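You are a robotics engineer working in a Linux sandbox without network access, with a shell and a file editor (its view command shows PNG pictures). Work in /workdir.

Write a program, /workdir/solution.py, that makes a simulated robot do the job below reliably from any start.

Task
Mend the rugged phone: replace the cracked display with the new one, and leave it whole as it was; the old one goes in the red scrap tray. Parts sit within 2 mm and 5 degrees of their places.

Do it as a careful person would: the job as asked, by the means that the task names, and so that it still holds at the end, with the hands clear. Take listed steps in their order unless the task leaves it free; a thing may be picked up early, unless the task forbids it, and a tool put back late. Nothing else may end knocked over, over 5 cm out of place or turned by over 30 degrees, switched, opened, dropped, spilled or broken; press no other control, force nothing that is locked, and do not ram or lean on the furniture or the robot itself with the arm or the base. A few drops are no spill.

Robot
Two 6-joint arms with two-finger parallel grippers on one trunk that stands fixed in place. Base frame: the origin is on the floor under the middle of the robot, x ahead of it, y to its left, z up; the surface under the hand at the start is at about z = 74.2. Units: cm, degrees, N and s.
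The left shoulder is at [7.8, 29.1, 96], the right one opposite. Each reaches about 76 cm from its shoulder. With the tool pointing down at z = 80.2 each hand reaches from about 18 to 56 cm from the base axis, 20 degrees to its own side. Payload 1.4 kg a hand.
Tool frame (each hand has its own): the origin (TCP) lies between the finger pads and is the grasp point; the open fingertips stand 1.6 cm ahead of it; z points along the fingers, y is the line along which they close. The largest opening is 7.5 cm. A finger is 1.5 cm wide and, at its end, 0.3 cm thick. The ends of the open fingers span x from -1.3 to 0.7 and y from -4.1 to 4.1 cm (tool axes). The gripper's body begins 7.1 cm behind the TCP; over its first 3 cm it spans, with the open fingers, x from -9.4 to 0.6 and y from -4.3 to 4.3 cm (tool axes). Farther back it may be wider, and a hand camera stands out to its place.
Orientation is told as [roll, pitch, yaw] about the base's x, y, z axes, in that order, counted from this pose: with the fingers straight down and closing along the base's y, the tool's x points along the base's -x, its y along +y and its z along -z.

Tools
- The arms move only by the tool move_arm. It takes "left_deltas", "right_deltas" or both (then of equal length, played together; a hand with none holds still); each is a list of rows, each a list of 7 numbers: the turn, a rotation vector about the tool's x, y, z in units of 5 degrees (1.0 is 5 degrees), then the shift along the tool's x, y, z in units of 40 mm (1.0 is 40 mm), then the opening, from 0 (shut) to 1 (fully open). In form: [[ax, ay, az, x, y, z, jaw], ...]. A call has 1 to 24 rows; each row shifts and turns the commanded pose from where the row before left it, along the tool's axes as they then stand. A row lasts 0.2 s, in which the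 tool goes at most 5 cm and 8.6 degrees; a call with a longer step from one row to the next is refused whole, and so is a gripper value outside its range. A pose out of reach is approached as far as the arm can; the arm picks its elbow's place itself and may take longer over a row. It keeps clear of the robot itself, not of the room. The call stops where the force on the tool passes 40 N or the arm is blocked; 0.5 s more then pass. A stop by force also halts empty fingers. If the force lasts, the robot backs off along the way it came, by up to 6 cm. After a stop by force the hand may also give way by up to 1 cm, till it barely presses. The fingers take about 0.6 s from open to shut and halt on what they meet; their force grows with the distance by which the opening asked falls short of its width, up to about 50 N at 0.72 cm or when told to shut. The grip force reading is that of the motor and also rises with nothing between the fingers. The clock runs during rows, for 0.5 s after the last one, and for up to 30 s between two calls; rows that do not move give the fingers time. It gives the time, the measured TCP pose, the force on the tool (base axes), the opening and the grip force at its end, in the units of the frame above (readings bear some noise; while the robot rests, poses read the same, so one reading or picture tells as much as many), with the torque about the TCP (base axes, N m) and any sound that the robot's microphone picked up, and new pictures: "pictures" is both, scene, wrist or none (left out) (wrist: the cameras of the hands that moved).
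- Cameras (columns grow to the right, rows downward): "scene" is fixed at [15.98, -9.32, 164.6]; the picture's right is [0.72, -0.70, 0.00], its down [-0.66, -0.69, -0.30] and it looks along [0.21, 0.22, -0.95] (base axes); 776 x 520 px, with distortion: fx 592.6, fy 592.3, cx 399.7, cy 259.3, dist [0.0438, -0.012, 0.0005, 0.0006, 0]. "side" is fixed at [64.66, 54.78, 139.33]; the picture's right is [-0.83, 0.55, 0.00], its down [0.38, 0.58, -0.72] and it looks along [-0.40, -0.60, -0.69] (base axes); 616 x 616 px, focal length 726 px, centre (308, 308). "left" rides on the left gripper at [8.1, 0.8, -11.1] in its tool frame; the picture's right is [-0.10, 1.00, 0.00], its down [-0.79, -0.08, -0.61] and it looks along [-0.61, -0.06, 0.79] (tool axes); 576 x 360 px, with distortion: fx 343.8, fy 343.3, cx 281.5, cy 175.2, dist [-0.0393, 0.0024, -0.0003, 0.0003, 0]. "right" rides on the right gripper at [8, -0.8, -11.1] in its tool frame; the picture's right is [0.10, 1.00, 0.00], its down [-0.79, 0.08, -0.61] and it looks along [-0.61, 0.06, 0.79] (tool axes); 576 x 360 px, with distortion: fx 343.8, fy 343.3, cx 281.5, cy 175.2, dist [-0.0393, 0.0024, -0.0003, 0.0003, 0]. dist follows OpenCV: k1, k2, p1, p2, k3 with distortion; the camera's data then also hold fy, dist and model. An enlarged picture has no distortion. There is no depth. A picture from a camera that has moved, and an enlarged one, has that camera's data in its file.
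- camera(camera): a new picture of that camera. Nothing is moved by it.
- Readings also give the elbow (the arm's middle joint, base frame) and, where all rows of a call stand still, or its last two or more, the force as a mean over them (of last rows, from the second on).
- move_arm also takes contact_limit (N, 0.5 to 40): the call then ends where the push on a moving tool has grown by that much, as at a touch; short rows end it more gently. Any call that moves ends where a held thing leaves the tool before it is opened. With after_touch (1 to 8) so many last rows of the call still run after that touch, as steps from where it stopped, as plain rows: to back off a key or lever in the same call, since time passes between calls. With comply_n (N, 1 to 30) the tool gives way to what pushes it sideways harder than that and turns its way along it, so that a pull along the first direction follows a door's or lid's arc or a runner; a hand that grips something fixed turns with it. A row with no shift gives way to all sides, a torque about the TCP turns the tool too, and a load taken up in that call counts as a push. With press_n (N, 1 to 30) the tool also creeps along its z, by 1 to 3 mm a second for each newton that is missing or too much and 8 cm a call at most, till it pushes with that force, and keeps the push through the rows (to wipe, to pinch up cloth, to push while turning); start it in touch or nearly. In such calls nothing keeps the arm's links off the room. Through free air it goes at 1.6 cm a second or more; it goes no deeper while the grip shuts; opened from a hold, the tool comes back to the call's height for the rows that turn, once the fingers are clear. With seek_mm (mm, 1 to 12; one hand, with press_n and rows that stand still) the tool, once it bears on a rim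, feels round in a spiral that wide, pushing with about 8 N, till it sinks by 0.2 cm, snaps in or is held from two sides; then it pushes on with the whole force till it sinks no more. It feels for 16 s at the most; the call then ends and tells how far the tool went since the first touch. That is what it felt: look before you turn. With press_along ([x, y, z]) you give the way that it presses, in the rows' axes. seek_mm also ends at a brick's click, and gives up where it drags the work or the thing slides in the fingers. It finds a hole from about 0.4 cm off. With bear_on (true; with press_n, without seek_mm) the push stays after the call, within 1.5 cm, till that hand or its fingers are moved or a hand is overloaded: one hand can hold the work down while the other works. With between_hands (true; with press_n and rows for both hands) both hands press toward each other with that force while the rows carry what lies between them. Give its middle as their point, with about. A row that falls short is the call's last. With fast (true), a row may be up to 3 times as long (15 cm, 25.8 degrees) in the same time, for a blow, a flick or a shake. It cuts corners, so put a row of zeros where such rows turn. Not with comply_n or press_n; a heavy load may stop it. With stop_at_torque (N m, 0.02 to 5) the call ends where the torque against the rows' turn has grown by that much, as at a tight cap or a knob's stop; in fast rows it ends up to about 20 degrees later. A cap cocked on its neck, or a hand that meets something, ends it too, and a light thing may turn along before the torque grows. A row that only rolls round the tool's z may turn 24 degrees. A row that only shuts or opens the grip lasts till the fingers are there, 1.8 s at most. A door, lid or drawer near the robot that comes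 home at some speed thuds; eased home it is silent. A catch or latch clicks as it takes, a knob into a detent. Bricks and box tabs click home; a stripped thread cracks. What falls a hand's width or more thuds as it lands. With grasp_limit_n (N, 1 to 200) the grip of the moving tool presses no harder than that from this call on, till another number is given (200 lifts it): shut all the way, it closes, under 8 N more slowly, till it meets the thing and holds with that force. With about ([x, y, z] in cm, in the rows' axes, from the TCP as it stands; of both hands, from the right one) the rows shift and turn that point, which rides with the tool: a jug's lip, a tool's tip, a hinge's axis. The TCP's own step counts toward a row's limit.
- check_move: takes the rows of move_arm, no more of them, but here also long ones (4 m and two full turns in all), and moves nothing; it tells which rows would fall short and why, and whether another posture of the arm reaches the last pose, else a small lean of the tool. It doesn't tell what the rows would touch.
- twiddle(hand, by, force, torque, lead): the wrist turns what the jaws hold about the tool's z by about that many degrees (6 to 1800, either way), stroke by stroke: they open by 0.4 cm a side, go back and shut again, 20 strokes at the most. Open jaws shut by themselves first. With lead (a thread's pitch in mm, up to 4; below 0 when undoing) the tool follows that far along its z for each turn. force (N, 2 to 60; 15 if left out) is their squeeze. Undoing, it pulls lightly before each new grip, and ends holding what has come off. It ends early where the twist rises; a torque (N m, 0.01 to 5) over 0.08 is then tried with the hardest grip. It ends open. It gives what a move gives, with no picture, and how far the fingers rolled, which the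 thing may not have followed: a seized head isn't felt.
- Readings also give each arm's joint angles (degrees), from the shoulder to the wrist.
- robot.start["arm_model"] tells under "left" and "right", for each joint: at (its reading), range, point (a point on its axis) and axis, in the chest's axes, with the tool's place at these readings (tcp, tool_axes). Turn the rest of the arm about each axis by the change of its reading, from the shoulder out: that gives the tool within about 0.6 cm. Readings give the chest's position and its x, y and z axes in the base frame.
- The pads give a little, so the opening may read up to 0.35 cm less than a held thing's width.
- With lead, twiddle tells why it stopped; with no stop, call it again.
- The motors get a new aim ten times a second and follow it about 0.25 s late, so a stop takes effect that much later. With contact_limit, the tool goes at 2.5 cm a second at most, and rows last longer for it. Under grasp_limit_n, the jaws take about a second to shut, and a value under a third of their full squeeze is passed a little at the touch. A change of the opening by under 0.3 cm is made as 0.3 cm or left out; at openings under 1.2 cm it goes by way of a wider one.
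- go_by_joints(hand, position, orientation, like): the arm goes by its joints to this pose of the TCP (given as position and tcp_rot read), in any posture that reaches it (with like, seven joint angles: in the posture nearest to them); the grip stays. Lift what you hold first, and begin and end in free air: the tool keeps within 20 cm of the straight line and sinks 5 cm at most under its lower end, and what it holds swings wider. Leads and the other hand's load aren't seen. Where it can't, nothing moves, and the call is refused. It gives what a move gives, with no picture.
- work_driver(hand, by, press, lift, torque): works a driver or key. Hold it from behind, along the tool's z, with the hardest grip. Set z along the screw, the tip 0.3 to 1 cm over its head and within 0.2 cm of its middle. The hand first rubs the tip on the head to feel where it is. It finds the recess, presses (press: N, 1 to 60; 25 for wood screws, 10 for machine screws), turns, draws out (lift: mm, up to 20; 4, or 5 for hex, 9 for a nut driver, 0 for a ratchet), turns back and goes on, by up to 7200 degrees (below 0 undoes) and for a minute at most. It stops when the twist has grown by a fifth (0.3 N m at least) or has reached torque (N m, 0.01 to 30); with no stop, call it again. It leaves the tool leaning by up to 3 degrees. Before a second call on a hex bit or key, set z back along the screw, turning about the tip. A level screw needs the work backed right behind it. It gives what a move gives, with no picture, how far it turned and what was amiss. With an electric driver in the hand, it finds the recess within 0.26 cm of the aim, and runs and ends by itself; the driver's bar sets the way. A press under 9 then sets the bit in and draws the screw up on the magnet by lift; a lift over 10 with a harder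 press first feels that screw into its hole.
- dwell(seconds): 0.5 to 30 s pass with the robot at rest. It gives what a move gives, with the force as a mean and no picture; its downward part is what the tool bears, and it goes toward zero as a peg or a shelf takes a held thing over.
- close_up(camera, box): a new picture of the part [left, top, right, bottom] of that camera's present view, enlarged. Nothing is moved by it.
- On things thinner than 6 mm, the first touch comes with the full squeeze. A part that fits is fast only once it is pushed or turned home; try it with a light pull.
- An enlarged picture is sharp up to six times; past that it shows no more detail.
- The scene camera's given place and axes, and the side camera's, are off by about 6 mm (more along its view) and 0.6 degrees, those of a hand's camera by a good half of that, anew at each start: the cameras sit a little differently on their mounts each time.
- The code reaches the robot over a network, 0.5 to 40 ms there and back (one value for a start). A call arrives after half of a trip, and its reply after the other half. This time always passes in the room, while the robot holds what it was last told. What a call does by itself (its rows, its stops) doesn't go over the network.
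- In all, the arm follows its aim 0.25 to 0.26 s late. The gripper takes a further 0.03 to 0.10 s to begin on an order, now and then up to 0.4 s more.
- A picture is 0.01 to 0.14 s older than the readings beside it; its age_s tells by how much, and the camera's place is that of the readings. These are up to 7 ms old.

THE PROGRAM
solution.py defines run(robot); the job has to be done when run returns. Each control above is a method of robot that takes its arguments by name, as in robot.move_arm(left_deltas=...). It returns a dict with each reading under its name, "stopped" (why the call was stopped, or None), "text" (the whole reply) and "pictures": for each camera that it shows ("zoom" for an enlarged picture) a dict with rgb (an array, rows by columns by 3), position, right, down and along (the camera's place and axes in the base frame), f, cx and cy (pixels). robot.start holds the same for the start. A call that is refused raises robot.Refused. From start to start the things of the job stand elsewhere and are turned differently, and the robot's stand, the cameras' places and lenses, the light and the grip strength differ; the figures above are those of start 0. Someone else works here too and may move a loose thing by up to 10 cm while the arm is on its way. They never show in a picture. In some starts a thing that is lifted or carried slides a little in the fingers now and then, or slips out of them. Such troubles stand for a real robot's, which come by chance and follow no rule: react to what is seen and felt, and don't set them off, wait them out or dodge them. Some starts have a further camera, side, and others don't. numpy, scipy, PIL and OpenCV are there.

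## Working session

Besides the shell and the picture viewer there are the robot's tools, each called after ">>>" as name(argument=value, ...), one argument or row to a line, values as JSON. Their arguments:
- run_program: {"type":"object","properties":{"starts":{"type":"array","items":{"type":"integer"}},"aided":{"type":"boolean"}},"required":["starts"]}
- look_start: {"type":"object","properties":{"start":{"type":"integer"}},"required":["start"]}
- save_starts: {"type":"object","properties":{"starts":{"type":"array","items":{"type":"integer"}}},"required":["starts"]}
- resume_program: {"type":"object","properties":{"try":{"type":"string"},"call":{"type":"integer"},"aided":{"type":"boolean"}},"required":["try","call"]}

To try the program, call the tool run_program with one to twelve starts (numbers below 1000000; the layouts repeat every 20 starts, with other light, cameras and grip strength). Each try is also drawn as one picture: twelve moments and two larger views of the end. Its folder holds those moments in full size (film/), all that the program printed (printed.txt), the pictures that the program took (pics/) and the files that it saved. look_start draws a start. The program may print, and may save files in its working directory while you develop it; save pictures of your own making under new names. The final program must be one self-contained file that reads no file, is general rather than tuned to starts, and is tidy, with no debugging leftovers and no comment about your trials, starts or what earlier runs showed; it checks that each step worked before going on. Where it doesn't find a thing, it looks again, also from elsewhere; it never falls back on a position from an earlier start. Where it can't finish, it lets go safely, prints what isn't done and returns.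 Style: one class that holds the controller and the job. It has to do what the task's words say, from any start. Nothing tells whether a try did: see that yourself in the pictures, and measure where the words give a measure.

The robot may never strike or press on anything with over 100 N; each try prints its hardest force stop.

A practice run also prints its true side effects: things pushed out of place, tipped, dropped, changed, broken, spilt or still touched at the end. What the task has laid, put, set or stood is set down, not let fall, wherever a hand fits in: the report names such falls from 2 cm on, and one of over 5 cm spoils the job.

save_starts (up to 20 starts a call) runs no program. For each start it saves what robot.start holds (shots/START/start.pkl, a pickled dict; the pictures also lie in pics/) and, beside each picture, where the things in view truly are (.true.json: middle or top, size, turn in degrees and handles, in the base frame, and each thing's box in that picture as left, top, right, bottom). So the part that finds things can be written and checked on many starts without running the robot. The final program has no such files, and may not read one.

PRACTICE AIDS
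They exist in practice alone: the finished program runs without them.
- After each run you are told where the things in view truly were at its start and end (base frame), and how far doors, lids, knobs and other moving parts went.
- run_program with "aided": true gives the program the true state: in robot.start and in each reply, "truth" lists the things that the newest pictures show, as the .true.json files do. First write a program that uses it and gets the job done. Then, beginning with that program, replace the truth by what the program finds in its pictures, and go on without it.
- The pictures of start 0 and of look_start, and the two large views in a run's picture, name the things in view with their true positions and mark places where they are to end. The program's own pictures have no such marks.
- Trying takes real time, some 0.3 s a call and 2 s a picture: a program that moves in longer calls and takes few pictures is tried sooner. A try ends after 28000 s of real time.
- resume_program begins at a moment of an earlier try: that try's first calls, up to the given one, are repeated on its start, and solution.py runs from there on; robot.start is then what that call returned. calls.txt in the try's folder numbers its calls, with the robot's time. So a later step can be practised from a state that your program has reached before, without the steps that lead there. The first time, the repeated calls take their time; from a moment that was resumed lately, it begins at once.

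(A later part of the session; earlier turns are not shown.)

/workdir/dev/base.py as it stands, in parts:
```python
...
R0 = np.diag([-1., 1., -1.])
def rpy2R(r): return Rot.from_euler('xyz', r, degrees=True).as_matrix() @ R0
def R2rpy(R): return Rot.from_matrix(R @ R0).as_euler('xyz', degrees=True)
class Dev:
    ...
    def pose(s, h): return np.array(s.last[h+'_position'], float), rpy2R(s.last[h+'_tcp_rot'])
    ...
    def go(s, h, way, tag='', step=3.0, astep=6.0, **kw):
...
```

```bash
cd /workdir/runs/003_start15; cut -c1-230 printed.txt | sed -e 's/w=7.4. g=0.. //' | head -105; python3 -c "
import cv2,numpy as np,glob
f=lambda n: cv2.imread(n+'.png')
s=cv2.resize(f('a2s'),(360,360)); s=np.hstack([s,np.zeros((360,216,3),np.uint8)])
cv2.imwrite('/tmp/a.png',np.vstack([np.hstack([f('a0'),f('a0z'),f('a1')]),np.hstack([f('a1z'),f('a2'),f('a2z')])]))
"
```

```text
still      t=0.7 cmd=[ 26.03  46.43 101.3 ] got=[26.04, 46.43, 101.3] e=[0.01 0.   0.  ] er=[0. 0. 0.] F=[0.3, -0.1, -0.4] q=[-34.0, 5.1, 0.0, 91.7, 83.0, 90.0, -33.4] 
time_s: 0.7
left_position: [26.04, 46.43, 101.3]
left_tcp_rot: [0.1, -0.1, 0.6]
left_ft_force: [0.3, -0.1, -0.4]
left_mean force: [-0.23, -0.36, 0.04]
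left_ft_torque: [0.05, 0.01, 0.0]
left_gripper_width: 7.49
left_gripper_force: 0.1
left_joint angles: [-34.0, 5.1, 0.0, 91.7, 83.0, 90.0, -33.4]
left_elbow: [9.61, 32.38, 122.28]
right_position: [30.35, -14.08, 95.8]
right_tcp_rot: [-0.4, -0.3, 0.9]
right_ft_force: [-0.1, -0.3, 0.1]
right_mean force: [-0.16, -0.01, 0.3]
right_ft_torque: [0.0, -0.01, 0.0]
right_gripper_width: 7.49
right_gripper_force: 0.0
right_joint angles: [29.3, 12.5, 0.0, 95.7, 71.7, 90.5, 28.4]
right_elbow: [12.7, -26.2, 121.78]
left joints allow a turn about the tool's z of: [80.0, -160.0]
chest position: [0.01, -0.0, 95.99]
chest axes: [[1.0, 0.0, 0.0], [0.0, 1.0, 0.0], [0.0, 0.0, 1.0]]
above      t=4.4 cmd=[38.   4.5 90. ] got=[38.08, 4.73, 90.14] e=[0.08 0.23 0.14] er=[-1.  -0.8 -1. ] F=[-4.6, 3.1, -1.4] q=[34.6, 39.5, 0.0, 69.1, 70.2, 89.6, 33.7] 
{'stopped': None, 'text': 'taken', 'taken': '', 'truth': [{'name': 'rugged phone body', 'centre': [38.0, 4.5, 76.3], 'size': [5.7, 14.4, 1.5], 'yaw': -90.0, 'tilt': 0, 'foot_top_z': [75.6, 77.1]}, {'name': 'new display', 'centre':
still      t=6.0 cmd=[38.   4.5 90. ] got=[37.9, 4.81, 90.26] e=[-0.1   0.31  0.26] er=[-0.7 -0.3 -0.5] F=[-5.0, 3.4, -1.4] q=[34.7, 39.6, 0.0, 68.8, 71.0, 89.6, 34.2] 
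lower      t=7.1 cmd=[38.   4.5 83. ] got=[37.95, 4.73, 84.21] e=[-0.05  0.23  1.21] er=[-0.3  0.2 -0.4] F=[0.4, -0.1, 1.1] q=[34.7, 43.1, 0.0, 76.8, 60.0, 89.6, 34.3] 
real 8.981175661087036
s0         t=7.8 cmd=[38.15  4.5  83.  ] got=[38.3, 4.48, 84.07] e=[ 0.15 -0.02  1.07] er=[-0.8 -0.6 -0.4] F=[-2.3, 1.4, 0.2] q=[34.7, 43.3, 0.0, 76.8, 59.0, 89.6, 34.3] 
s0         t=8.5 cmd=[38.3  4.5 83. ] got=[38.29, 4.52, 83.98] e=[-0.01  0.02  0.98] er=[-0.8 -0.4 -0.4] F=[-3.4, 1.5, 0.3] q=[34.7, 43.4, 0.0, 76.7, 59.0, 89.6, 34.3] 
s0         t=9.3 cmd=[38.45  4.5  83.  ] got=[38.27, 4.6, 83.77] e=[-0.18  0.1   0.77] er=[-0.6 -0.2 -0.3] F=[-3.8, 2.7, 0.3] q=[34.6, 43.8, 0.0, 76.7, 59.0, 89.6, 34.3] 
s0         t=10.0 cmd=[38.6  4.5 83. ] got=[38.25, 4.65, 83.56] e=[-0.35  0.15  0.56] er=[-0.4  0.1 -0.3] F=[-4.1, 2.7, 0.6] q=[34.6, 44.1, 0.0, 76.7, 59.1, 89.6, 34.3] 
s0         t=10.7 cmd=[38.75  4.5  83.  ] got=[38.29, 4.67, 83.47] e=[-0.46  0.17  0.47] er=[-0.4  0.1 -0.2] F=[-4.0, 3.3, -0.7] q=[34.5, 44.3, 0.0, 76.5, 59.1, 89.6, 34.3] 
s0         t=11.4 cmd=[38.9  4.5 83. ] got=[38.55, 4.55, 83.55] e=[-0.35  0.05  0.55] er=[-0.6 -0.2 -0.2] F=[-4.0, 3.8, 0.2] q=[34.5, 44.5, 0.0, 75.9, 59.1, 89.6, 34.3] 
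s0         t=12.1 cmd=[39.05  4.5  83.  ] got=[38.71, 4.45, 83.44] e=[-0.34 -0.05  0.44] er=[-0.6 -0.2 -0.2] F=[-5.4, 2.5, -0.9] q=[34.4, 45.0, 0.0, 75.4, 59.1, 89.6, 34.3] 
s0         t=12.8 cmd=[39.2  4.5 83. ] got=[38.86, 4.39, 83.47] e=[-0.34 -0.11  0.47] er=[-0.7 -0.4 -0.1] F=[-4.7, 3.5, 0.0] q=[34.4, 45.1, 0.0, 75.0, 59.2, 89.6, 34.2] 
s0         t=13.5 cmd=[39.05  4.5  83.  ] got=[38.89, 4.36, 83.47] e=[-0.16 -0.14  0.47] er=[-0.7 -0.4 -0.1] F=[-4.5, 2.8, -0.1] q=[34.4, 45.2, 0.0, 74.9, 59.2, 89.6, 34.3] 
s0         t=14.2 cmd=[38.9  4.5 83. ] got=[38.88, 4.34, 83.48] e=[-0.02 -0.16  0.48] er=[-0.7 -0.5 -0.2] F=[-1.6, 0.7, -0.3] q=[34.4, 45.1, 0.0, 74.9, 59.1, 89.6, 34.3] 
s0         t=14.9 cmd=[38.75  4.5  83.  ] got=[38.84, 4.29, 83.47] e=[ 0.09 -0.21  0.47] er=[-0.8 -0.5 -0.2] F=[-0.3, 0.7, 0.7] q=[34.5, 45.1, 0.0, 75.0, 59.1, 89.6, 34.3] 
s0         t=15.6 cmd=[38.6  4.5 83. ] got=[38.83, 4.27, 83.47] e=[ 0.23 -0.23  0.47] er=[-0.8 -0.5 -0.2] F=[2.1, -0.8, 0.7] q=[34.5, 45.1, 0.0, 75.0, 59.1, 89.6, 34.3] 
s0         t=16.3 cmd=[38.45  4.5  83.  ] got=[38.66, 4.33, 83.37] e=[ 0.21 -0.17  0.37] er=[-0.6 -0.3 -0.3] F=[1.7, -1.5, 1.5] q=[34.6, 45.1, 0.0, 75.3, 59.0, 89.6, 34.3] 
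s0         t=17.0 cmd=[38.3  4.5 83. ] got=[38.57, 4.34, 83.32] e=[ 0.27 -0.16  0.32] er=[-0.5 -0.1 -0.4] F=[2.9, -1.9, 0.5] q=[34.6, 45.1, 0.0, 75.5, 59.0, 89.6, 34.3] 
s0         t=17.7 cmd=[38.15  4.5  83.  ] got=[38.29, 4.52, 83.09] e=[0.14 0.02 0.09] er=[-0.2  0.3 -0.4] F=[3.4, -1.6, 0.2] q=[34.7, 45.0, 0.0, 76.1, 59.0, 89.6, 34.3] 
s0         t=18.4 cmd=[38.   4.5 83. ] got=[38.1, 4.63, 82.95] e=[ 0.1   0.13 -0.05] er=[ 0.   0.6 -0.4] F=[2.6, -1.9, 0.7] q=[34.7, 45.0, 0.0, 76.6, 58.8, 89.6, 34.3] 
s0         t=19.1 cmd=[37.85  4.5  83.  ] got=[37.97, 4.69, 82.79] e=[ 0.12  0.19 -0.21] er=[ 0.1  0.8 -0.3] F=[4.1, -1.8, -1.1] q=[34.7, 45.0, 0.0, 77.1, 58.6, 89.6, 34.4] 
s0         t=19.8 cmd=[37.7  4.5 83. ] got=[37.83, 4.78, 82.61] e=[ 0.13  0.28 -0.39] er=[ 0.2  0.9 -0.3] F=[4.1, -1.9, -0.5] q=[34.7, 45.0, 0.0, 77.5, 58.4, 89.6, 34.4] 
s0         t=20.5 cmd=[37.55  4.5  83.  ] got=[37.67, 4.82, 82.49] e=[ 0.12  0.32 -0.51] er=[ 0.3  1.1 -0.2] F=[3.5, -2.3, -0.1] q=[34.8, 44.9, 0.0, 78.0, 58.2, 89.6, 34.6] 
s0         t=21.2 cmd=[37.4  4.5 83. ] got=[37.44, 4.92, 82.26] e=[ 0.04  0.42 -0.74] er=[ 0.5  1.4 -0.2] F=[4.3, -2.6, 0.0] q=[34.9, 44.9, 0.0, 78.7, 57.9, 89.6, 34.6] 
s0         t=21.9 cmd=[37.25  4.5  83.  ] got=[37.28, 4.9, 82.15] e=[ 0.03  0.4  -0.85] er=[ 0.6  1.5 -0.2] F=[5.7, -3.2, -0.2] q=[35.0, 44.9, 0.0, 79.0, 57.8, 89.6, 34.8] 
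s0         t=22.6 cmd=[37.1  4.5 83. ] got=[37.09, 4.96, 82.11] e=[-0.01  0.46 -0.89] er=[ 0.7  1.6 -0.2] F=[5.6, -3.2, -0.2] q=[35.1, 44.6, 0.0, 79.6, 57.6, 89.6, 34.9] 
s0         t=23.3 cmd=[36.95  4.5  83.  ] got=[36.93, 4.96, 82.08] e=[-0.02  0.46 -0.92] er=[ 0.7  1.7 -0.2] F=[5.6, -2.5, -1.1] q=[35.2, 44.4, 0.0, 80.1, 57.4, 89.6, 35.0] 
s0         t=24.0 cmd=[36.8  4.5 83. ] got=[36.77, 4.92, 82.14] e=[-0.03  0.42 -0.86] er=[ 0.7  1.6 -0.2] F=[4.5, -2.6, -1.2] q=[35.4, 44.0, 0.0, 80.5, 57.2, 89.6, 35.1] 
s0         t=24.7 cmd=[36.95  4.5  83.  ] got=[36.75, 4.88, 82.15] e=[-0.2   0.38 -0.85] er=[ 0.7  1.6 -0.2] F=[3.9, -2.3, 0.2] q=[35.4, 44.0, 0.0, 80.6, 57.2, 89.6, 35.2] 
s0         t=25.4 cmd=[37.1  4.5 83. ] got=[36.75, 4.89, 82.15] e=[-0.35  0.39 -0.85] er=[ 0.7  1.6 -0.2] F=[3.1, -0.9, -2.0] q=[35.4, 44.0, 0.0, 80.5, 57.2, 89.6, 35.2] 
s0         t=26.1 cmd=[37.25  4.5  83.  ] got=[36.77, 4.89, 82.15] e=[-0.48  0.39 -0.85] er=[ 0.7  1.6 -0.2] F=[1.0, -1.1, -1.2] q=[35.4, 44.0, 0.0, 80.5, 57.2, 89.6, 35.2] 
s0         t=26.8 cmd=[37.4  4.5 83. ] got=[36.79, 4.92, 82.15] e=[-0.61  0.42 -0.85] er=[ 0.7  1.6 -0.2] F=[-0.3, 0.9, -0.7] q=[35.3, 44.0, 0.0, 80.5, 57.2, 89.6, 35.2] 
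s0         t=27.5 cmd=[37.55  4.5  83.  ] got=[36.83, 4.99, 82.19] e=[-0.72  0.49 -0.81] er=[ 0.7  1.6 -0.1] F=[-1.4, 1.9, -1.2] q=[35.3, 44.0, 0.0, 80.4, 57.3, 89.6, 35.1] 
s0         t=28.2 cmd=[37.7  4.5 83. ] got=[36.99, 4.92, 82.29] e=[-0.71  0.42 -0.71] er=[ 0.6  1.4 -0.1] F=[-2.8, 1.1, -1.2] q=[35.2, 44.0, 0.0, 80.1, 57.3, 89.6, 35.1] 
s0         t=28.9 cmd=[37.85  4.5  83.  ] got=[37.33, 4.71, 82.49] e=[-0.52  0.21 -0.51] er=[ 0.2  0.9 -0. ] F=[-2.6, 1.5, -1.1] q=[35.1, 44.1, 0.0, 79.4, 57.3, 89.6, 35.1] 
s0         t=29.6 cmd=[38.   4.5 83. ] got=[37.66, 4.5, 82.78] e=[-0.34  0.   -0.22] er=[-0.2  0.3  0. ] F=[-3.0, 1.3, 0.1] q=[35.1, 44.1, 0.0, 78.6, 57.5, 89.6, 35.1] 
s1         t=30.4 cmd=[38.    4.65 83.  ] got=[37.67, 4.54, 82.79] e=[-0.33 -0.11 -0.21] er=[-0.2  0.4  0. ] F=[-2.2, 2.2, -0.4] q=[35.1, 44.1, 0.0, 78.6, 57.5, 89.6, 35.1] 
s1         t=31.1 cmd=[38.   4.8 83. ] got=[37.7, 4.54, 82.79] e=[-0.3  -0.26 -0.21] er=[-0.2  0.3  0. ] F=[-0.9, -0.6, -0.5] q=[35.1, 44.1, 0.0, 78.6, 57.5, 89.6, 35.1] 
s1         t=31.8 cmd=[38.    4.95 83.  ] got=[37.7, 4.59, 82.79] e=[-0.3  -0.36 -0.21] er=[-0.2  0.3 -0.1] F=[-0.7, -0.5, 0.3] q=[35.0, 44.1, 0.0, 78.6, 57.5, 89.6, 35.0] 
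s1         t=32.5 cmd=[38.   5.1 83. ] got=[37.81, 4.7, 82.79] e=[-0.19 -0.4  -0.21] er=[-0.2  0.3  0. ] F=[1.3, -1.5, 0.3] q=[34.8, 44.0, 0.0, 78.6, 57.4, 89.6, 34.8] 
s1         t=33.2 cmd=[38.    5.25 83.  ] got=[37.84, 4.75, 82.79] e=[-0.16 -0.5  -0.21] er=[-0.2  0.3  0. ] F=[1.5, -2.3, 0.1] q=[34.7, 44.0, 0.0, 78.6, 57.4, 89.6, 34.7] 
s1         t=33.9 cmd=[38.   5.4 83. ] got=[37.96, 4.91, 82.77] e=[-0.04 -0.49 -0.23] er=[-0.2  0.3  0. ] F=[2.1, -3.3, 0.1] q=[34.5, 44.0, 0.0, 78.7, 57.4, 89.6, 34.5] 
s1         t=34.6 cmd=[38.    5.55 83.  ] got=[37.83, 5.1, 82.67] e=[-0.17 -0.45 -0.33] er=[ 0.   0.6 -0.1] F=[3.0, -2.9, -0.1] q=[34.4, 44.0, 0.0, 79.1, 57.4, 89.6, 34.3] 
s1         t=35.3 cmd=[38.   5.7 83. ] got=[37.64, 5.33, 82.52] e=[-0.36 -0.37 -0.48] er=[ 0.2  1.  -0.1] F=[3.0, -3.0, 0.4] q=[34.3, 44.0, 0.0, 79.6, 57.4, 89.6, 34.2] 
s1         t=36.0 cmd=[38.    5.55 83.  ] got=[37.64, 5.34, 82.52] e=[-0.36 -0.21 -0.48] er=[ 0.2  1.  -0.1] F=[2.7, -2.1, -0.4] q=[34.3, 44.0, 0.0, 79.6, 57.4, 89.6, 34.2] 
s1         t=36.7 cmd=[38.   5.4 83. ] got=[37.64, 5.33, 82.52] e=[-0.36 -0.07 -0.48] er=[ 0.2  1.  -0.1] F=[1.6, -1.8, -0.1] q=[34.3, 44.0, 0.0, 79.5, 57.4, 89.6, 34.2] 
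s1         t=37.5 cmd=[38.    5.25 83.  ] got=[37.63, 5.32, 82.52] e=[-0.37  0.07 -0.48] er=[ 0.3  1.  -0.1] F=[0.4, -0.2, -0.7] q=[34.3, 44.0, 0.0, 79.5, 57.4, 89.6, 34.2] 
s1         t=38.2 cmd=[38.   5.1 83. ] got=[37.62, 5.27, 82.52] e=[-0.38  0.17 -0.48] er=[ 0.3  1.  -0.1] F=[-0.1, 0.8, -0.8] q=[34.4, 44.0, 0.0, 79.5, 57.5, 89.6, 34.2] 
s1         t=38.9 cmd=[38.    4.95 83.  ] got=[37.56, 5.21, 82.52] e=[-0.44  0.26 -0.48] er=[ 0.3  1.  -0.2] F=[-1.9, 1.7, -1.1] q=[34.5, 44.0, 0.0, 79.5, 57.5, 89.6, 34.3] 
s1         t=39.6 cmd=[38.   4.8 83. ] got=[37.54, 5.17, 82.52] e=[-0.46  0.37 -0.48] er=[ 0.3  1.  -0.3] F=[-2.7, 1.5, -0.8] q=[34.5, 44.0, 0.0, 79.5, 57.5, 89.6, 34.3] 
s1         t=40.3 cmd=[38.    4.65 83.  ] got=[37.66, 5.04, 82.66] e=[-0.34  0.39 -0.34] er=[ 0.1  0.7 -0.3] F=[-2.4, 1.7, -0.7] q=[34.6, 44.0, 0.0, 79.1, 57.5, 89.6, 34.3] 
s1         t=41.0 cmd=[38.   4.5 83. ] got=[37.79, 4.92, 82.78] e=[-0.21  0.42 -0.22] er=[-0.1  0.5 -0.3] F=[-2.6, 2.6, -1.4] q=[34.6, 44.1, 0.0, 78.7, 57.6, 89.6, 34.3] 
s1         t=41.7 cmd=[38.    4.35 83.  ] got=[37.88, 4.85, 82.87] e=[-0.12  0.5  -0.13] er=[-0.2  0.4 -0.3] F=[-3.7, 2.2, -2.0] q=[34.6, 44.1, 0.0, 78.4, 57.7, 89.6, 34.4] 
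s1         t=42.4 cmd=[38.   4.2 83. ] got=[37.98, 4.66, 83.02] e=[-0.02  0.46  0.02] er=[-0.3  0.1 -0.2] F=[-4.0, 2.9, 0.0] q=[34.7, 44.1, 0.0, 78.0, 57.8, 89.6, 34.5] 
s1         t=43.1 cmd=[38.    4.05 83.  ] got=[38.05, 4.47, 83.15] e=[0.05 0.42 0.15] er=[-0.5 -0.1 -0.3] F=[-3.8, 3.8, -1.2] q=[34.9, 44.1, 0.0, 77.6, 58.0, 89.6, 34.6] 
s1         t=43.8 cmd=[38.   3.9 83. ] got=[38.1, 4.21, 83.36] e=[0.1  0.31 0.36] er=[-0.6 -0.3 -0.3] F=[-5.0, 4.3, -0.5] q=[35.1, 44.1, 0.0, 77.0, 58.3, 89.6, 34.9] 
s1         t=44.5 cmd=[38.    3.75 83.  ] got=[38.09, 4.15, 83.4] e=[0.09 0.4  0.4 ] er=[-0.7 -0.3 -0.2] F=[-4.7, 4.3, -0.4] q=[35.2, 44.1, 0.0, 76.9, 58.3, 89.6, 35.0] 
s1         t=45.2 cmd=[38.   3.6 83. ] got=[38.15, 3.92, 83.5] e=[0.15 0.32 0.5 ] er=[-0.8 -0.5 -0.2] F=[-4.0, 4.6, 0.3] q=[35.4, 44.2, 0.0, 76.5, 58.4, 89.6, 35.2] 
s1         t=45.9 cmd=[38.    3.45 83.  ] got=[38.11, 3.87, 83.5] e=[0.11 0.42 0.5 ] er=[-0.8 -0.5 -0.2] F=[-4.7, 4.0, -0.8] q=[35.5, 44.3, 0.0, 76.4, 58.5, 89.6, 35.3] 
s1         t=46.6 cmd=[38.   3.3 83. ] got=[38.09, 3.67, 83.49] e=[0.09 0.37 0.49] er=[-0.8 -0.5 -0.2] F=[-4.9, 3.9, -0.7] q=[35.7, 44.5, 0.0, 76.0, 58.7, 89.6, 35.5] 
s1         t=47.3 cmd=[38.    3.45 83.  ] got=[38.11, 3.65, 83.5] e=[0.11 0.2  0.5 ] er=[-0.8 -0.5 -0.2] F=[-3.6, 2.8, 1.0] q=[35.7, 44.6, 0.0, 75.9, 58.7, 89.6, 35.5] 
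s1         t=48.0 cmd=[38.   3.6 83. ] got=[38.12, 3.66, 83.5] e=[0.12 0.06 0.5 ] er=[-0.8 -0.5 -0.2] F=[-1.7, 2.7, -0.2] q=[35.7, 44.6, 0.0, 75.9, 58.6, 89.6, 35.5] 
s1         t=48.7 cmd=[38.    3.75 83.  ] got=[38.15, 3.67, 83.48] e=[ 0.15 -0.08  0.48] er=[-0.8 -0.5 -0.2] F=[-1.2, 1.9, 1.0] q=[35.6, 44.6, 0.0, 75.9, 58.6, 89.6, 35.5] 
s1         t=49.4 cmd=[38.   3.9 83. ] got=[38.2, 3.74, 83.49] e=[ 0.2  -0.16  0.49] er=[-0.8 -0.5 -0.1] F=[-0.8, 0.1, -0.7] q=[35.5, 44.5, 0.0, 76.0, 58.6, 89.6, 35.5] 
s1         t=50.1 cmd=[38.    4.05 83.  ] got=[38.22, 3.78, 83.49] e=[ 0.22 -0.27  0.49] er=[-0.8 -0.5 -0. ] F=[0.9, -0.4, 0.2] q=[35.5, 44.5, 0.0, 76.0, 58.6, 89.6, 35.5] 
s1         t=50.8 cmd=[38.   4.2 83. ] got=[38.26, 3.81, 83.5] e=[ 0.26 -0.39  0.5 ] er=[-0.8 -0.5 -0. ] F=[1.4, -1.0, 0.6] q=[35.4, 44.5, 0.0, 76.0, 58.6, 89.6, 35.4] 
s1         t=51.5 cmd=[38.    4.35 83.  ] got=[38.09, 3.95, 83.33] e=[ 0.09 -0.4   0.33] er=[-0.6 -0.2 -0. ] F=[2.0, -1.6, 0.4] q=[35.4, 44.5, 0.0, 76.4, 58.6, 89.7, 35.4] 
s1         t=52.2 cmd=[38.   4.5 83. ] got=[37.87, 4.14, 83.15] e=[-0.13 -0.36  0.15] er=[-0.3  0.2  0.1] F=[1.7, -1.1, 0.7] q=[35.4, 44.5, 0.0, 77.0, 58.5, 89.7, 35.4] 
s2         t=52.9 cmd=[38.    4.5  83.15] got=[37.87, 4.15, 83.14] e=[-0.13 -0.35 -0.01] er=[-0.3  0.2  0. ] F=[1.8, -1.0, 0.1] q=[35.3, 44.5, 0.0, 77.0, 58.5, 89.7, 35.4] 
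s2         t=53.6 cmd=[38.   4.5 83.3] got=[37.87, 4.16, 83.15] e=[-0.13 -0.34 -0.15] er=[-0.3  0.2  0. ] F=[1.4, -1.2, -0.1] q=[35.3, 44.5, 0.0, 77.0, 58.5, 89.7, 35.3] 
s2         t=54.3 cmd=[38.    4.5  83.45] got=[37.86, 4.17, 83.15] e=[-0.14 -0.33 -0.3 ] er=[-0.3  0.2  0. ] F=[1.3, -0.5, -0.2] q=[35.3, 44.5, 0.0, 77.0, 58.6, 89.7, 35.4] 
s2         t=55.0 cmd=[38.   4.5 83.6] got=[37.85, 4.18, 83.16] e=[-0.15 -0.32 -0.44] er=[-0.2  0.3  0. ] F=[-0.2, -0.5, -0.1] q=[35.3, 44.5, 0.0, 77.0, 58.6, 89.7, 35.4] 
s2         t=55.7 cmd=[38.    4.5  83.75] got=[37.83, 4.2, 83.18] e=[-0.17 -0.3  -0.57] er=[-0.2  0.3  0. ] F=[0.9, -1.2, -1.2] q=[35.3, 44.5, 0.0, 77.0, 58.7, 89.7, 35.3] 
s2         t=56.4 cmd=[38.   4.5 83.9] got=[37.72, 4.28, 83.19] e=[-0.28 -0.22 -0.71] er=[-0.   0.6  0. ] F=[1.0, -0.5, -0.8] q=[35.3, 44.5, 0.0, 77.0, 59.0, 89.7, 35.3] 
s2         t=57.1 cmd=[38.    4.5  84.05] got=[37.62, 4.35, 83.23] e=[-0.38 -0.15 -0.82] er=[ 0.2  0.8 -0. ] F=[-0.6, 1.1, -1.8] q=[35.3, 44.5, 0.0, 76.9, 59.4, 89.7, 35.3] 
s2         t=57.8 cmd=[38.   4.5 84.2] got=[37.51, 4.43, 83.27] e=[-0.49 -0.07 -0.93] er=[ 0.3  1.1 -0. ] F=[0.2, 0.0, -1.2] q=[35.3, 44.4, 0.0, 76.9, 59.7, 89.7, 35.3] 
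s2         t=58.5 cmd=[38.    4.5  84.05] got=[37.52, 4.43, 83.27] e=[-0.48 -0.07 -0.78] er=[ 0.3  1.1 -0. ] F=[0.6, -0.8, -1.3] q=[35.3, 44.4, 0.0, 76.9, 59.7, 89.7, 35.3] 
s2         t=59.2 cmd=[38.   4.5 83.9] got=[37.53, 4.43, 83.27] e=[-0.47 -0.07 -0.63] er=[0.3 1.  0.1] F=[-0.7, -1.2, -0.9] q=[35.3, 44.4, 0.0, 76.9, 59.7, 89.7, 35.3] 
s2         t=59.9 cmd=[38.    4.5  83.75] got=[37.54, 4.42, 83.27] e=[-0.46 -0.08 -0.48] er=[0.3 1.  0.1] F=[0.5, -0.5, -0.1] q=[35.3, 44.4, 0.0, 76.9, 59.6, 89.7, 35.3] 
s2         t=60.6 cmd=[38.   4.5 83.6] got=[37.55, 4.42, 83.27] e=[-0.45 -0.08 -0.33] er=[0.3 1.  0.1] F=[-0.2, -0.7, 0.3] q=[35.3, 44.4, 0.0, 76.9, 59.6, 89.7, 35.3] 
s2         t=61.3 cmd=[38.    4.5  83.45] got=[37.56, 4.42, 83.26] e=[-0.44 -0.08 -0.19] er=[0.3 1.  0.1] F=[0.7, 0.6, -0.4] q=[35.3, 44.4, 0.0, 76.9, 59.6, 89.7, 35.3] Traceback (most recent call last):
  File "<string>", line 5, in <module>
    cv2.imwrite('/tmp/a.png',np.vstack([np.hstack([f('a0'),f('a0z'),f('a1')]),np.hstack([f('a1z'),f('a2'),f('a2z')])]))
                                        ~~~~~~~~~^^^^^^^^^^^^^^^^^^^^^^^^^^^^
    return _nx.concatenate(arrs, 1, dtype=dtype, casting=casting)
           ~~~~~~~~~~~~~~~^^^^^^^^^^^^^^^^^^^^^^^^^^^^^^^^^^^^^^^
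ValueError: all the input array dimensions except for the concatenation axis must match exactly, but along dimension 0, the array at index 0 has size 360 and the array at index 1 has size 358
```

View /tmp/a.png

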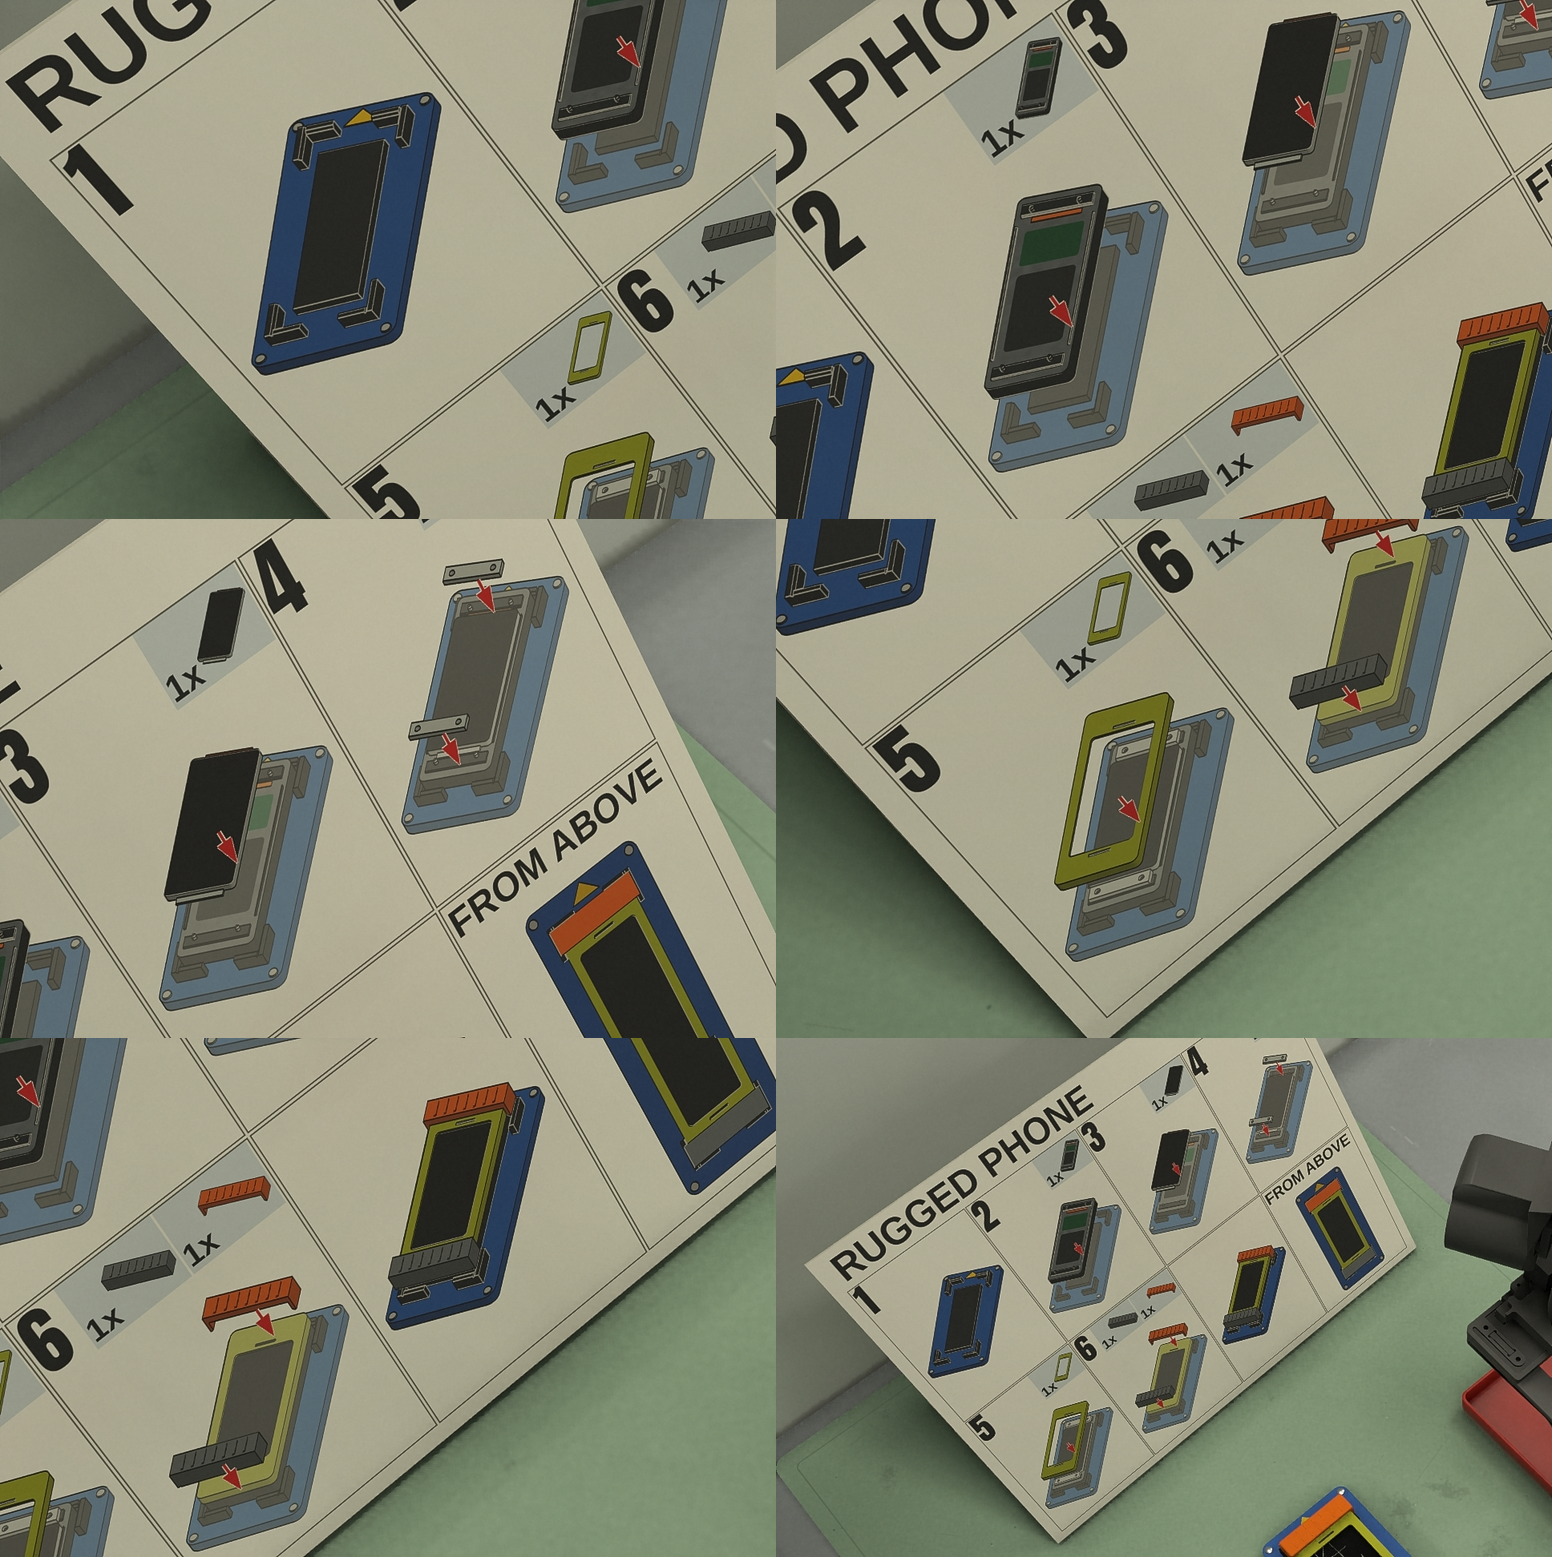

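View /workdir/runs/003_start15/a2s.png

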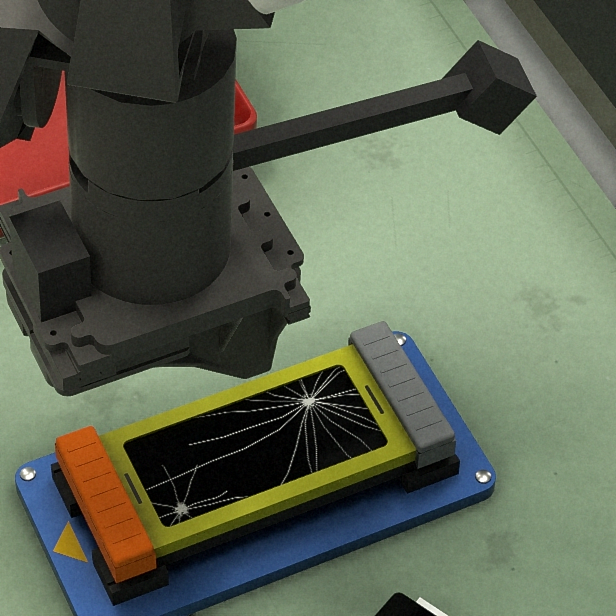

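```bash
cd /workdir; cat > dev/mont.py <<'E'
import sys, cv2, numpy as np
def mont(files, cols=3, out='/tmp/a.png', W=576, H=360):
    ims=[]
    for f in files:
        im = cv2.imread(f) if isinstance(f,str) else f
        s=min(W/im.shape[1],H/im.shape[0])
        if abs(s-1)>0.01: im=cv2.resize(im,None,fx=s,fy=s,interpolation=cv2.INTER_AREA if s<1 else cv2.INTER_CUBIC)
        c=np.zeros((H,W,3),np.uint8); im=im[:H,:W]; c[:im.shape[0],:im.shape[1]]=im
        if isinstance(f,str): cv2.putText(c,f.split('/')[-1][:-4],(3,12),0,0.45,(0,255,255),1)
        ims.append(c)
    while len(ims)%cols: ims.append(ims[0]*0)
    cv2.imwrite(out,np.vstack([np.hstack(ims[i:i+cols]) for i in range(0,len(ims),cols)]))
if __name__=='__main__':
    mont(sys.argv[2:],int(sys.argv[1]))
E
cd runs/003_start15; python3 ../../dev/mont.py 3 a0.png a0z.png a1.png a1z.png a2.png a2z.png; python3 -c "
import pickle
L=pickle.load(open('log.pkl','rb'))
for l in L:
    if 'pic' in l: print(l['tag'],l['box'],l['pic'])
"
```

```text
a0 None {'position': array([ 29.89,   5.81, 101.16]), 'right': array([ 0.1135,  0.9934, -0.0142]), 'down': array([ 0.7782, -0.08  ,  0.6229]), 'along': array([ 0.6176, -0.0817, -0.7822]), 'f': 343.8, 'cx': 281.5, 'cy': 175.2, 'fy': 343.3, 'dist': array([-0.0393,  0.0024, -0.0003,  0.0003,  0.    ]), 'model': 'radial', 'age_s': 0.072}
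a0z [0, 0, 576, 360] {'position': array([ 29.89,   5.8 , 101.17]), 'right': array([ 0.113 ,  0.9935, -0.0139]), 'down': array([ 0.7786, -0.0798,  0.6225]), 'along': array([ 0.6173, -0.0812, -0.7825]), 'f': 328.2, 'cx': 281.3, 'cy': 174.1, 'age_s': 0.082}
a1 None {'position': array([29.95,  5.59, 95.36]), 'right': array([ 0.1039,  0.9946, -0.0059]), 'down': array([ 0.7884, -0.0789,  0.6101]), 'along': array([ 0.6064, -0.068 , -0.7923]), 'f': 343.8, 'cx': 281.5, 'cy': 175.2, 'fy': 343.3, 'dist': array([-0.0393,  0.0024, -0.0003,  0.0003,  0.    ]), 'model': 'radial', 'age_s': 0.078}
a1z [144, 0, 432, 180] {'position': array([29.97,  5.58, 95.35]), 'right': array([ 0.1039,  0.9946, -0.0064]), 'down': array([ 0.7878, -0.0785,  0.6108]), 'along': array([ 0.6071, -0.0685, -0.7917]), 'f': 672.0, 'cx': 275.0, 'cy': 348.8, 'age_s': 0.088}
a2 None {'position': array([29.85,  5.09, 93.98]), 'right': array([ 0.0938,  0.9956, -0.0056]), 'down': array([ 0.7893, -0.0709,  0.6099]), 'along': array([ 0.6068, -0.0616, -0.7925]), 'f': 343.8, 'cx': 281.5, 'cy': 175.2, 'fy': 343.3, 'dist': array([-0.0393,  0.0024, -0.0003,  0.0003,  0.    ]), 'model': 'radial', 'age_s': 0.076}
a2z [234, 100, 330, 200] {'position': array([29.85,  5.09, 93.98]), 'right': array([ 0.0938,  0.9956, -0.0056]), 'down': array([ 0.7893, -0.0709,  0.6099]), 'along': array([ 0.6068, -0.0616, -0.7925]), 'f': 1227.4, 'cx': 286.2, 'cy': 269.4, 'age_s': 0.086}
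a2s [220, 250, 420, 450] {'position': array([ 61.67,  56.39, 157.07]), 'right': array([-0.9111,  0.4122,  0.    ]), 'down': array([ 0.3064,  0.6771, -0.669 ]), 'along': array([-0.2758, -0.6095, -0.7432]), 'f': 2390.1, 'cx': 271.0, 'cy': 178.6, 'age_s': 0.095}
```

View /tmp/a.png

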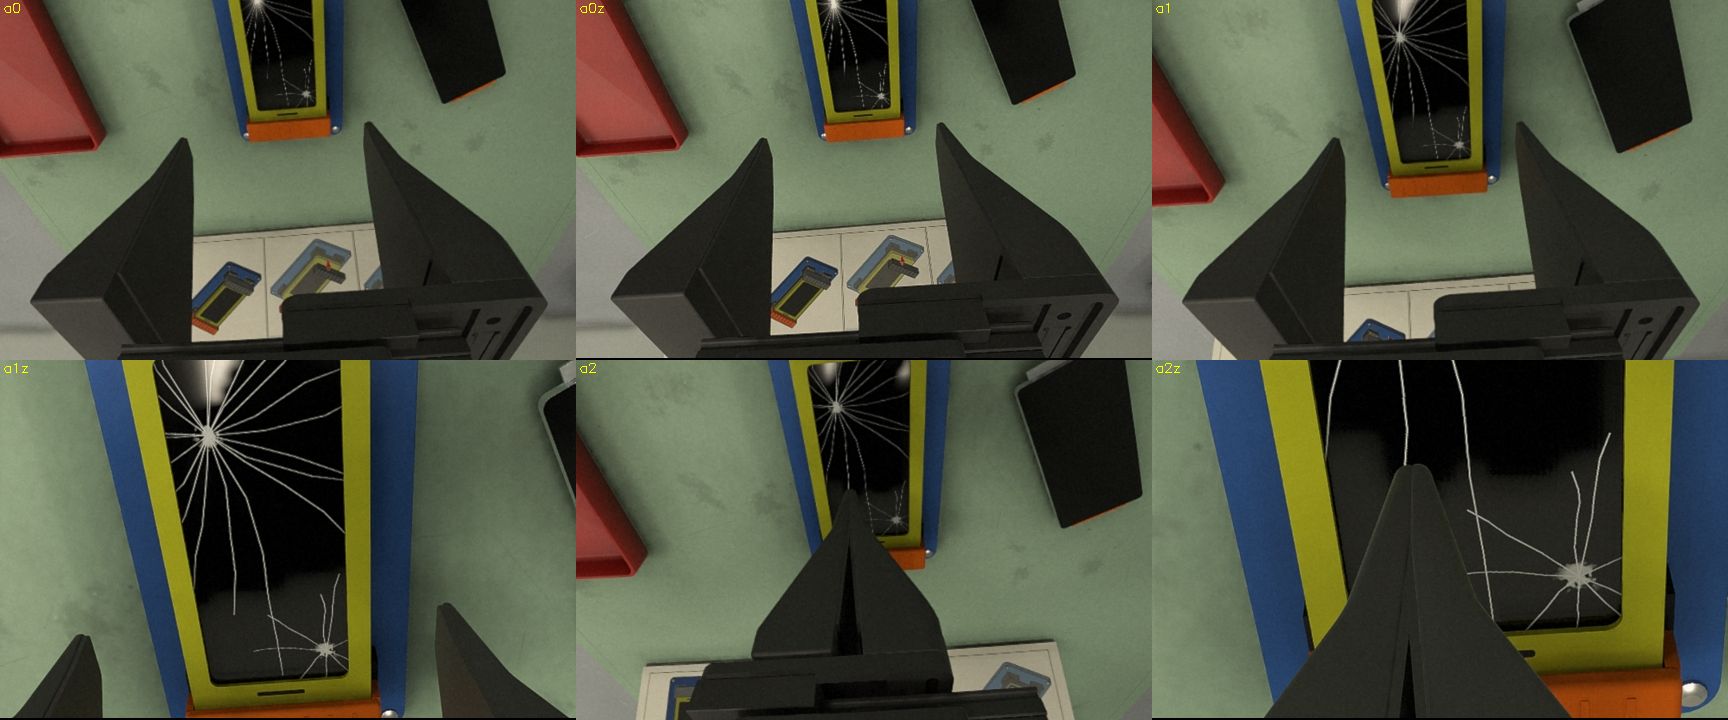

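```bash
cd /workdir; cat >> dev/base.py <<'E'

JI = [0, 1, 3, 4, 5, 6]
def T_of(p, R):
    T = np.eye(4); T[:3, :3] = R; T[:3, 3] = p; return T
class Kin:
    def __init__(s, start, h):
        m = start['arm_model'][h]
        C = np.array(start['chest axes'], float).T; c = np.array(start['chest position'], float)
        s.q0 = np.array(m['at'])[JI]; s.rng = np.array(m['range'])[JI]
        s.pt = np.array(m['point'])[JI] @ C.T + c
        ax = np.array(m['axis'])[JI] @ C.T; s.ax = ax/np.linalg.norm(ax, axis=1)[:, None]
        s.M = T_of(C @ m['tcp'] + c, Rot.from_matrix(C @ np.array(m['tool_axes']).T).as_matrix())
    def fk(s, q, jac=False):
        T = np.eye(4); A = []; P = []
        Rs = Rot.from_rotvec(s.ax*(np.asarray(q)-s.q0)[:, None], degrees=True).as_matrix()
        for i in range(6):
            A.append(T[:3, :3] @ s.ax[i]); P.append(T[:3, :3] @ s.pt[i]+T[:3, 3])
            T = T @ T_of(s.pt[i]-Rs[i] @ s.pt[i], Rs[i])
        T = T @ s.M
        if not jac: return T
        A = np.array(A); P = np.array(P)
        return T, np.vstack([np.cross(A, T[:3, 3]-P).T*np.pi/180, A.T])
    def ik(s, T, q):
        q = np.array(q, float)
        for _ in range(30):
            F, J = s.fk(q, True)
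            e = np.r_[T[:3, 3]-F[:3, 3], Rot.from_matrix(T[:3, :3] @ F[:3, :3].T).as_rotvec(degrees=True)]
            if np.abs(e).max() < 1e-5: break
            d = np.linalg.solve(J.T @ J+1e-6*np.eye(6), J.T @ e)
            q += d*min(1, 15/np.abs(d).max())
        return q
E
cat dev/base.py > solution.py; cat >> solution.py <<'E'
def run(robot):
    d = Dev(robot); K = Kin(robot.start,'left'); h='left'
    d.go('left', [([38,4.5,90],rpy2R([0,0,0]),None),([38,4.5,84],None,None)], 'above')
    q0 = K.ik(T_of(*d.cmd[h]), np.array(d.last['left_joint angles'])[JI])
    data=[]
    def play(dqs, tag):
        way=[]
        for dq in dqs:
            T=K.fk(q0+dq); way.append((T[:3,3],T[:3,:3],None))
        rows=d.rows(h,way,5,8.5)
        d.last=robot.move_arm(left_deltas=rows)
        q=K.ik(T_of(*d.pose(h)),q0)
        data.append(dict(tag=tag,dqs=np.array(dqs),q=q-q0,qr=np.array(d.last['left_joint angles'])[JI]-q0,rep={k:v for k,v in d.last.items() if k not in('pictures','truth')},q0=q0))
    rng=np.random.default_rng(0)
    one=np.ones(6)
    # slow staircase of every joint at once
    x=0
    for k in [1]*20+[-1]*40+[1]*20:
        x+=0.1*k; play([one*x],'stair')
    # decaying dither toward random aims
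    for hold in (1,2):
      for a0,a1 in ((2.0,0.3),(1.5,0.5)):
        for i in range(10):
            c=rng.uniform(-1,1,6)*0.7
            n=22//hold
            am=np.linspace(a0,a1,n)
            play([c+one*am[k]*(-1)**k for k in range(n) for _ in range(hold)]+[c,c],f'dith{hold}_{a0}')
    # single pulses from rest
    for a in np.arange(0.6,2.05,0.2):
        for sg in (1,-1):
            am=np.linspace(2,0.3,22)
            play([one*am[k]*(-1)**k for k in range(22)]+[one*0,one*0],'zero')
            for r in range(3): play([one*a*sg,one*0],f'pulse')
    pickle.dump(data,open('data.pkl','wb'))
E
```

```text
(no output)
```

>>> run_program(
  starts=[15],
)

```text
start 15: the program crashed; ended at 61 s after 82 calls; force stops 0; side effects: none; picture: runs/004_start15/film.png
truly, at the start (base frame, cm): rugged phone body middle [38.0, 4.5, 76.3], turned -90.0 degrees; new display middle [38.8, 16.9, 75.5], turned -63.0 degrees; phone bezel middle [38.0, 4.5, 77.0], turned -90.0 degrees; orange bumper middle [44.6, 4.5, 77.1], turned -90.0 degrees; grey bumper middle [31.4, 4.5, 77.1], turned -90.0 degrees; cracked display middle [38.0, 4.5, 76.8], turned -90.0 degrees; scrap top [38.0, -18.0, 74.6], turned -90.0 degrees; red scrap tray middle [38.0, -18.0, 75.4], turned -90.0 degrees; purple cloth middle [36.8, -43.2, 75.5], its own corners [[40.0, -36.5, 74.2], [33.7, -41.9, 74.1], [31.2, -53.6, 74.1], [47.6, -42.1, 74.1]], 25% lying open; screen rest middle [38.8, 16.9, 74.7], turned -66.0 degrees; leaflet middle [69.7, 0.6, 87.5], turned -88.0 degrees
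truly, at the end (base frame, cm): rugged phone body middle [38.0, 4.5, 76.3], turned -90.0 degrees; new display middle [38.8, 16.9, 75.5], turned -63.0 degrees; phone bezel middle [38.0, 4.5, 77.0], turned -90.0 degrees; orange bumper middle [44.6, 4.5, 77.1], turned -90.0 degrees; grey bumper middle [31.4, 4.5, 77.1], turned -90.0 degrees; cracked display middle [38.0, 4.5, 76.8], turned -90.0 degrees; scrap top [38.0, -18.0, 74.6], turned -90.0 degrees; screen rest middle [38.8, 16.9, 74.7], turned -66.0 degrees; red scrap tray middle [38.0, -18.0, 75.4], turned -90.0 degrees; leaflet middle [69.7, 0.6, 87.5], turned -88.0 degrees; purple cloth middle [36.8, -43.2, 75.5], its own corners [[40.0, -36.5, 74.2], [33.7, -41.9, 74.1], [31.2, -53.6, 74.1], [47.6, -42.1, 74.1]], 25% lying open
above      t=4.2 cmd=[38.   4.5 84. ] got=[37.96, 4.72, 84.98] e=[-0.04  0.22  0.98] er=[-0.4  0.  -0.3] F=[2.2, -0.2, 1.2] w=7.49 g=0.0 q=[34.7, 42.5, 0.0, 76.1, 61.2, 89.7, 34.5] 
Traceback (most recent call last):
  File "solution.py", line 100, in run
    play([c+one*am[k]*(-1)**k for k in range(n) for _ in range(hold)]+[c,c],f'dith{hold}_{a0}')
    ~~~~^^^^^^^^^^^^^^^^^^^^^^^^^^^^^^^^^^^^^^^^^^^^^^^^^^^^^^^^^^^^^^^^^^^^^^^^^^^^^^^^^^^^^^^
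  File "solution.py", line 84, in play
    d.last=robot.move_arm(left_deltas=rows)
           ~~~~~~~~~~~~~~^^^^^^^^^^^^^^^^^^
Refused: the rows must be a list of 1 to 24 entries
```

```bash
cd /workdir; python3 - <<'E'
import sys; sys.path.insert(0,'dev')
from base import *
st=pickle.load(open('shots/15/start.pkl','rb'))
K=Kin(st,'left')
q=K.ik(T_of([38,4.5,84],R0),K.q0); print(q); print(K.fk(q,True)[1].round(3))
L=pickle.load(open('runs/003_start15/log.pkl','rb'))
for l in L[:12:2]:
    if 'cmd' in l:
        r=l['rep']; T=K.fk(np.array(r['left_joint angles'])[JI]); print(T[:3,3].round(2),r['left_position'],R2rpy(T[:3,:3]).round(2),r['left_tcp_rot'])
E
```

```text
[35.01204272 43.64192642 76.38752662 59.96304281 89.99779788 35.00619818]
[[-0.445 -0.171 -0.444 -0.344  0.166  0.   ]
 [-0.558  0.12   0.311  0.241  0.238 -0.077]
 [-0.    -0.678 -0.36   0.063 -0.044  0.   ]
 [ 0.     0.574  0.574  0.574  0.819 -0.   ]
 [ 0.     0.819  0.819  0.819 -0.574  0.   ]
 [-1.     0.     0.     0.     0.     1.   ]]
[ 26.03  46.43 101.3 ] [26.04, 46.43, 101.3] [ 0.11 -0.16  0.61] [0.1, -0.1, 0.6]
[37.89  4.77 90.24] [37.9, 4.81, 90.26] [-0.66 -0.27 -0.49] [-0.7, -0.3, -0.5]
[38.28  4.49 84.04] [38.3, 4.48, 84.07] [-0.83 -0.51 -0.39] [-0.8, -0.6, -0.4]
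[38.28  4.58 83.74] [38.27, 4.6, 83.77] [-0.61 -0.18 -0.29] [-0.6, -0.2, -0.3]
```

```bash
cd /workdir; sed -i 's/one=np.ones(6)/one=np.array([1,-1,1,-1,1,1.])/' solution.py
```

```text
(no output)
```

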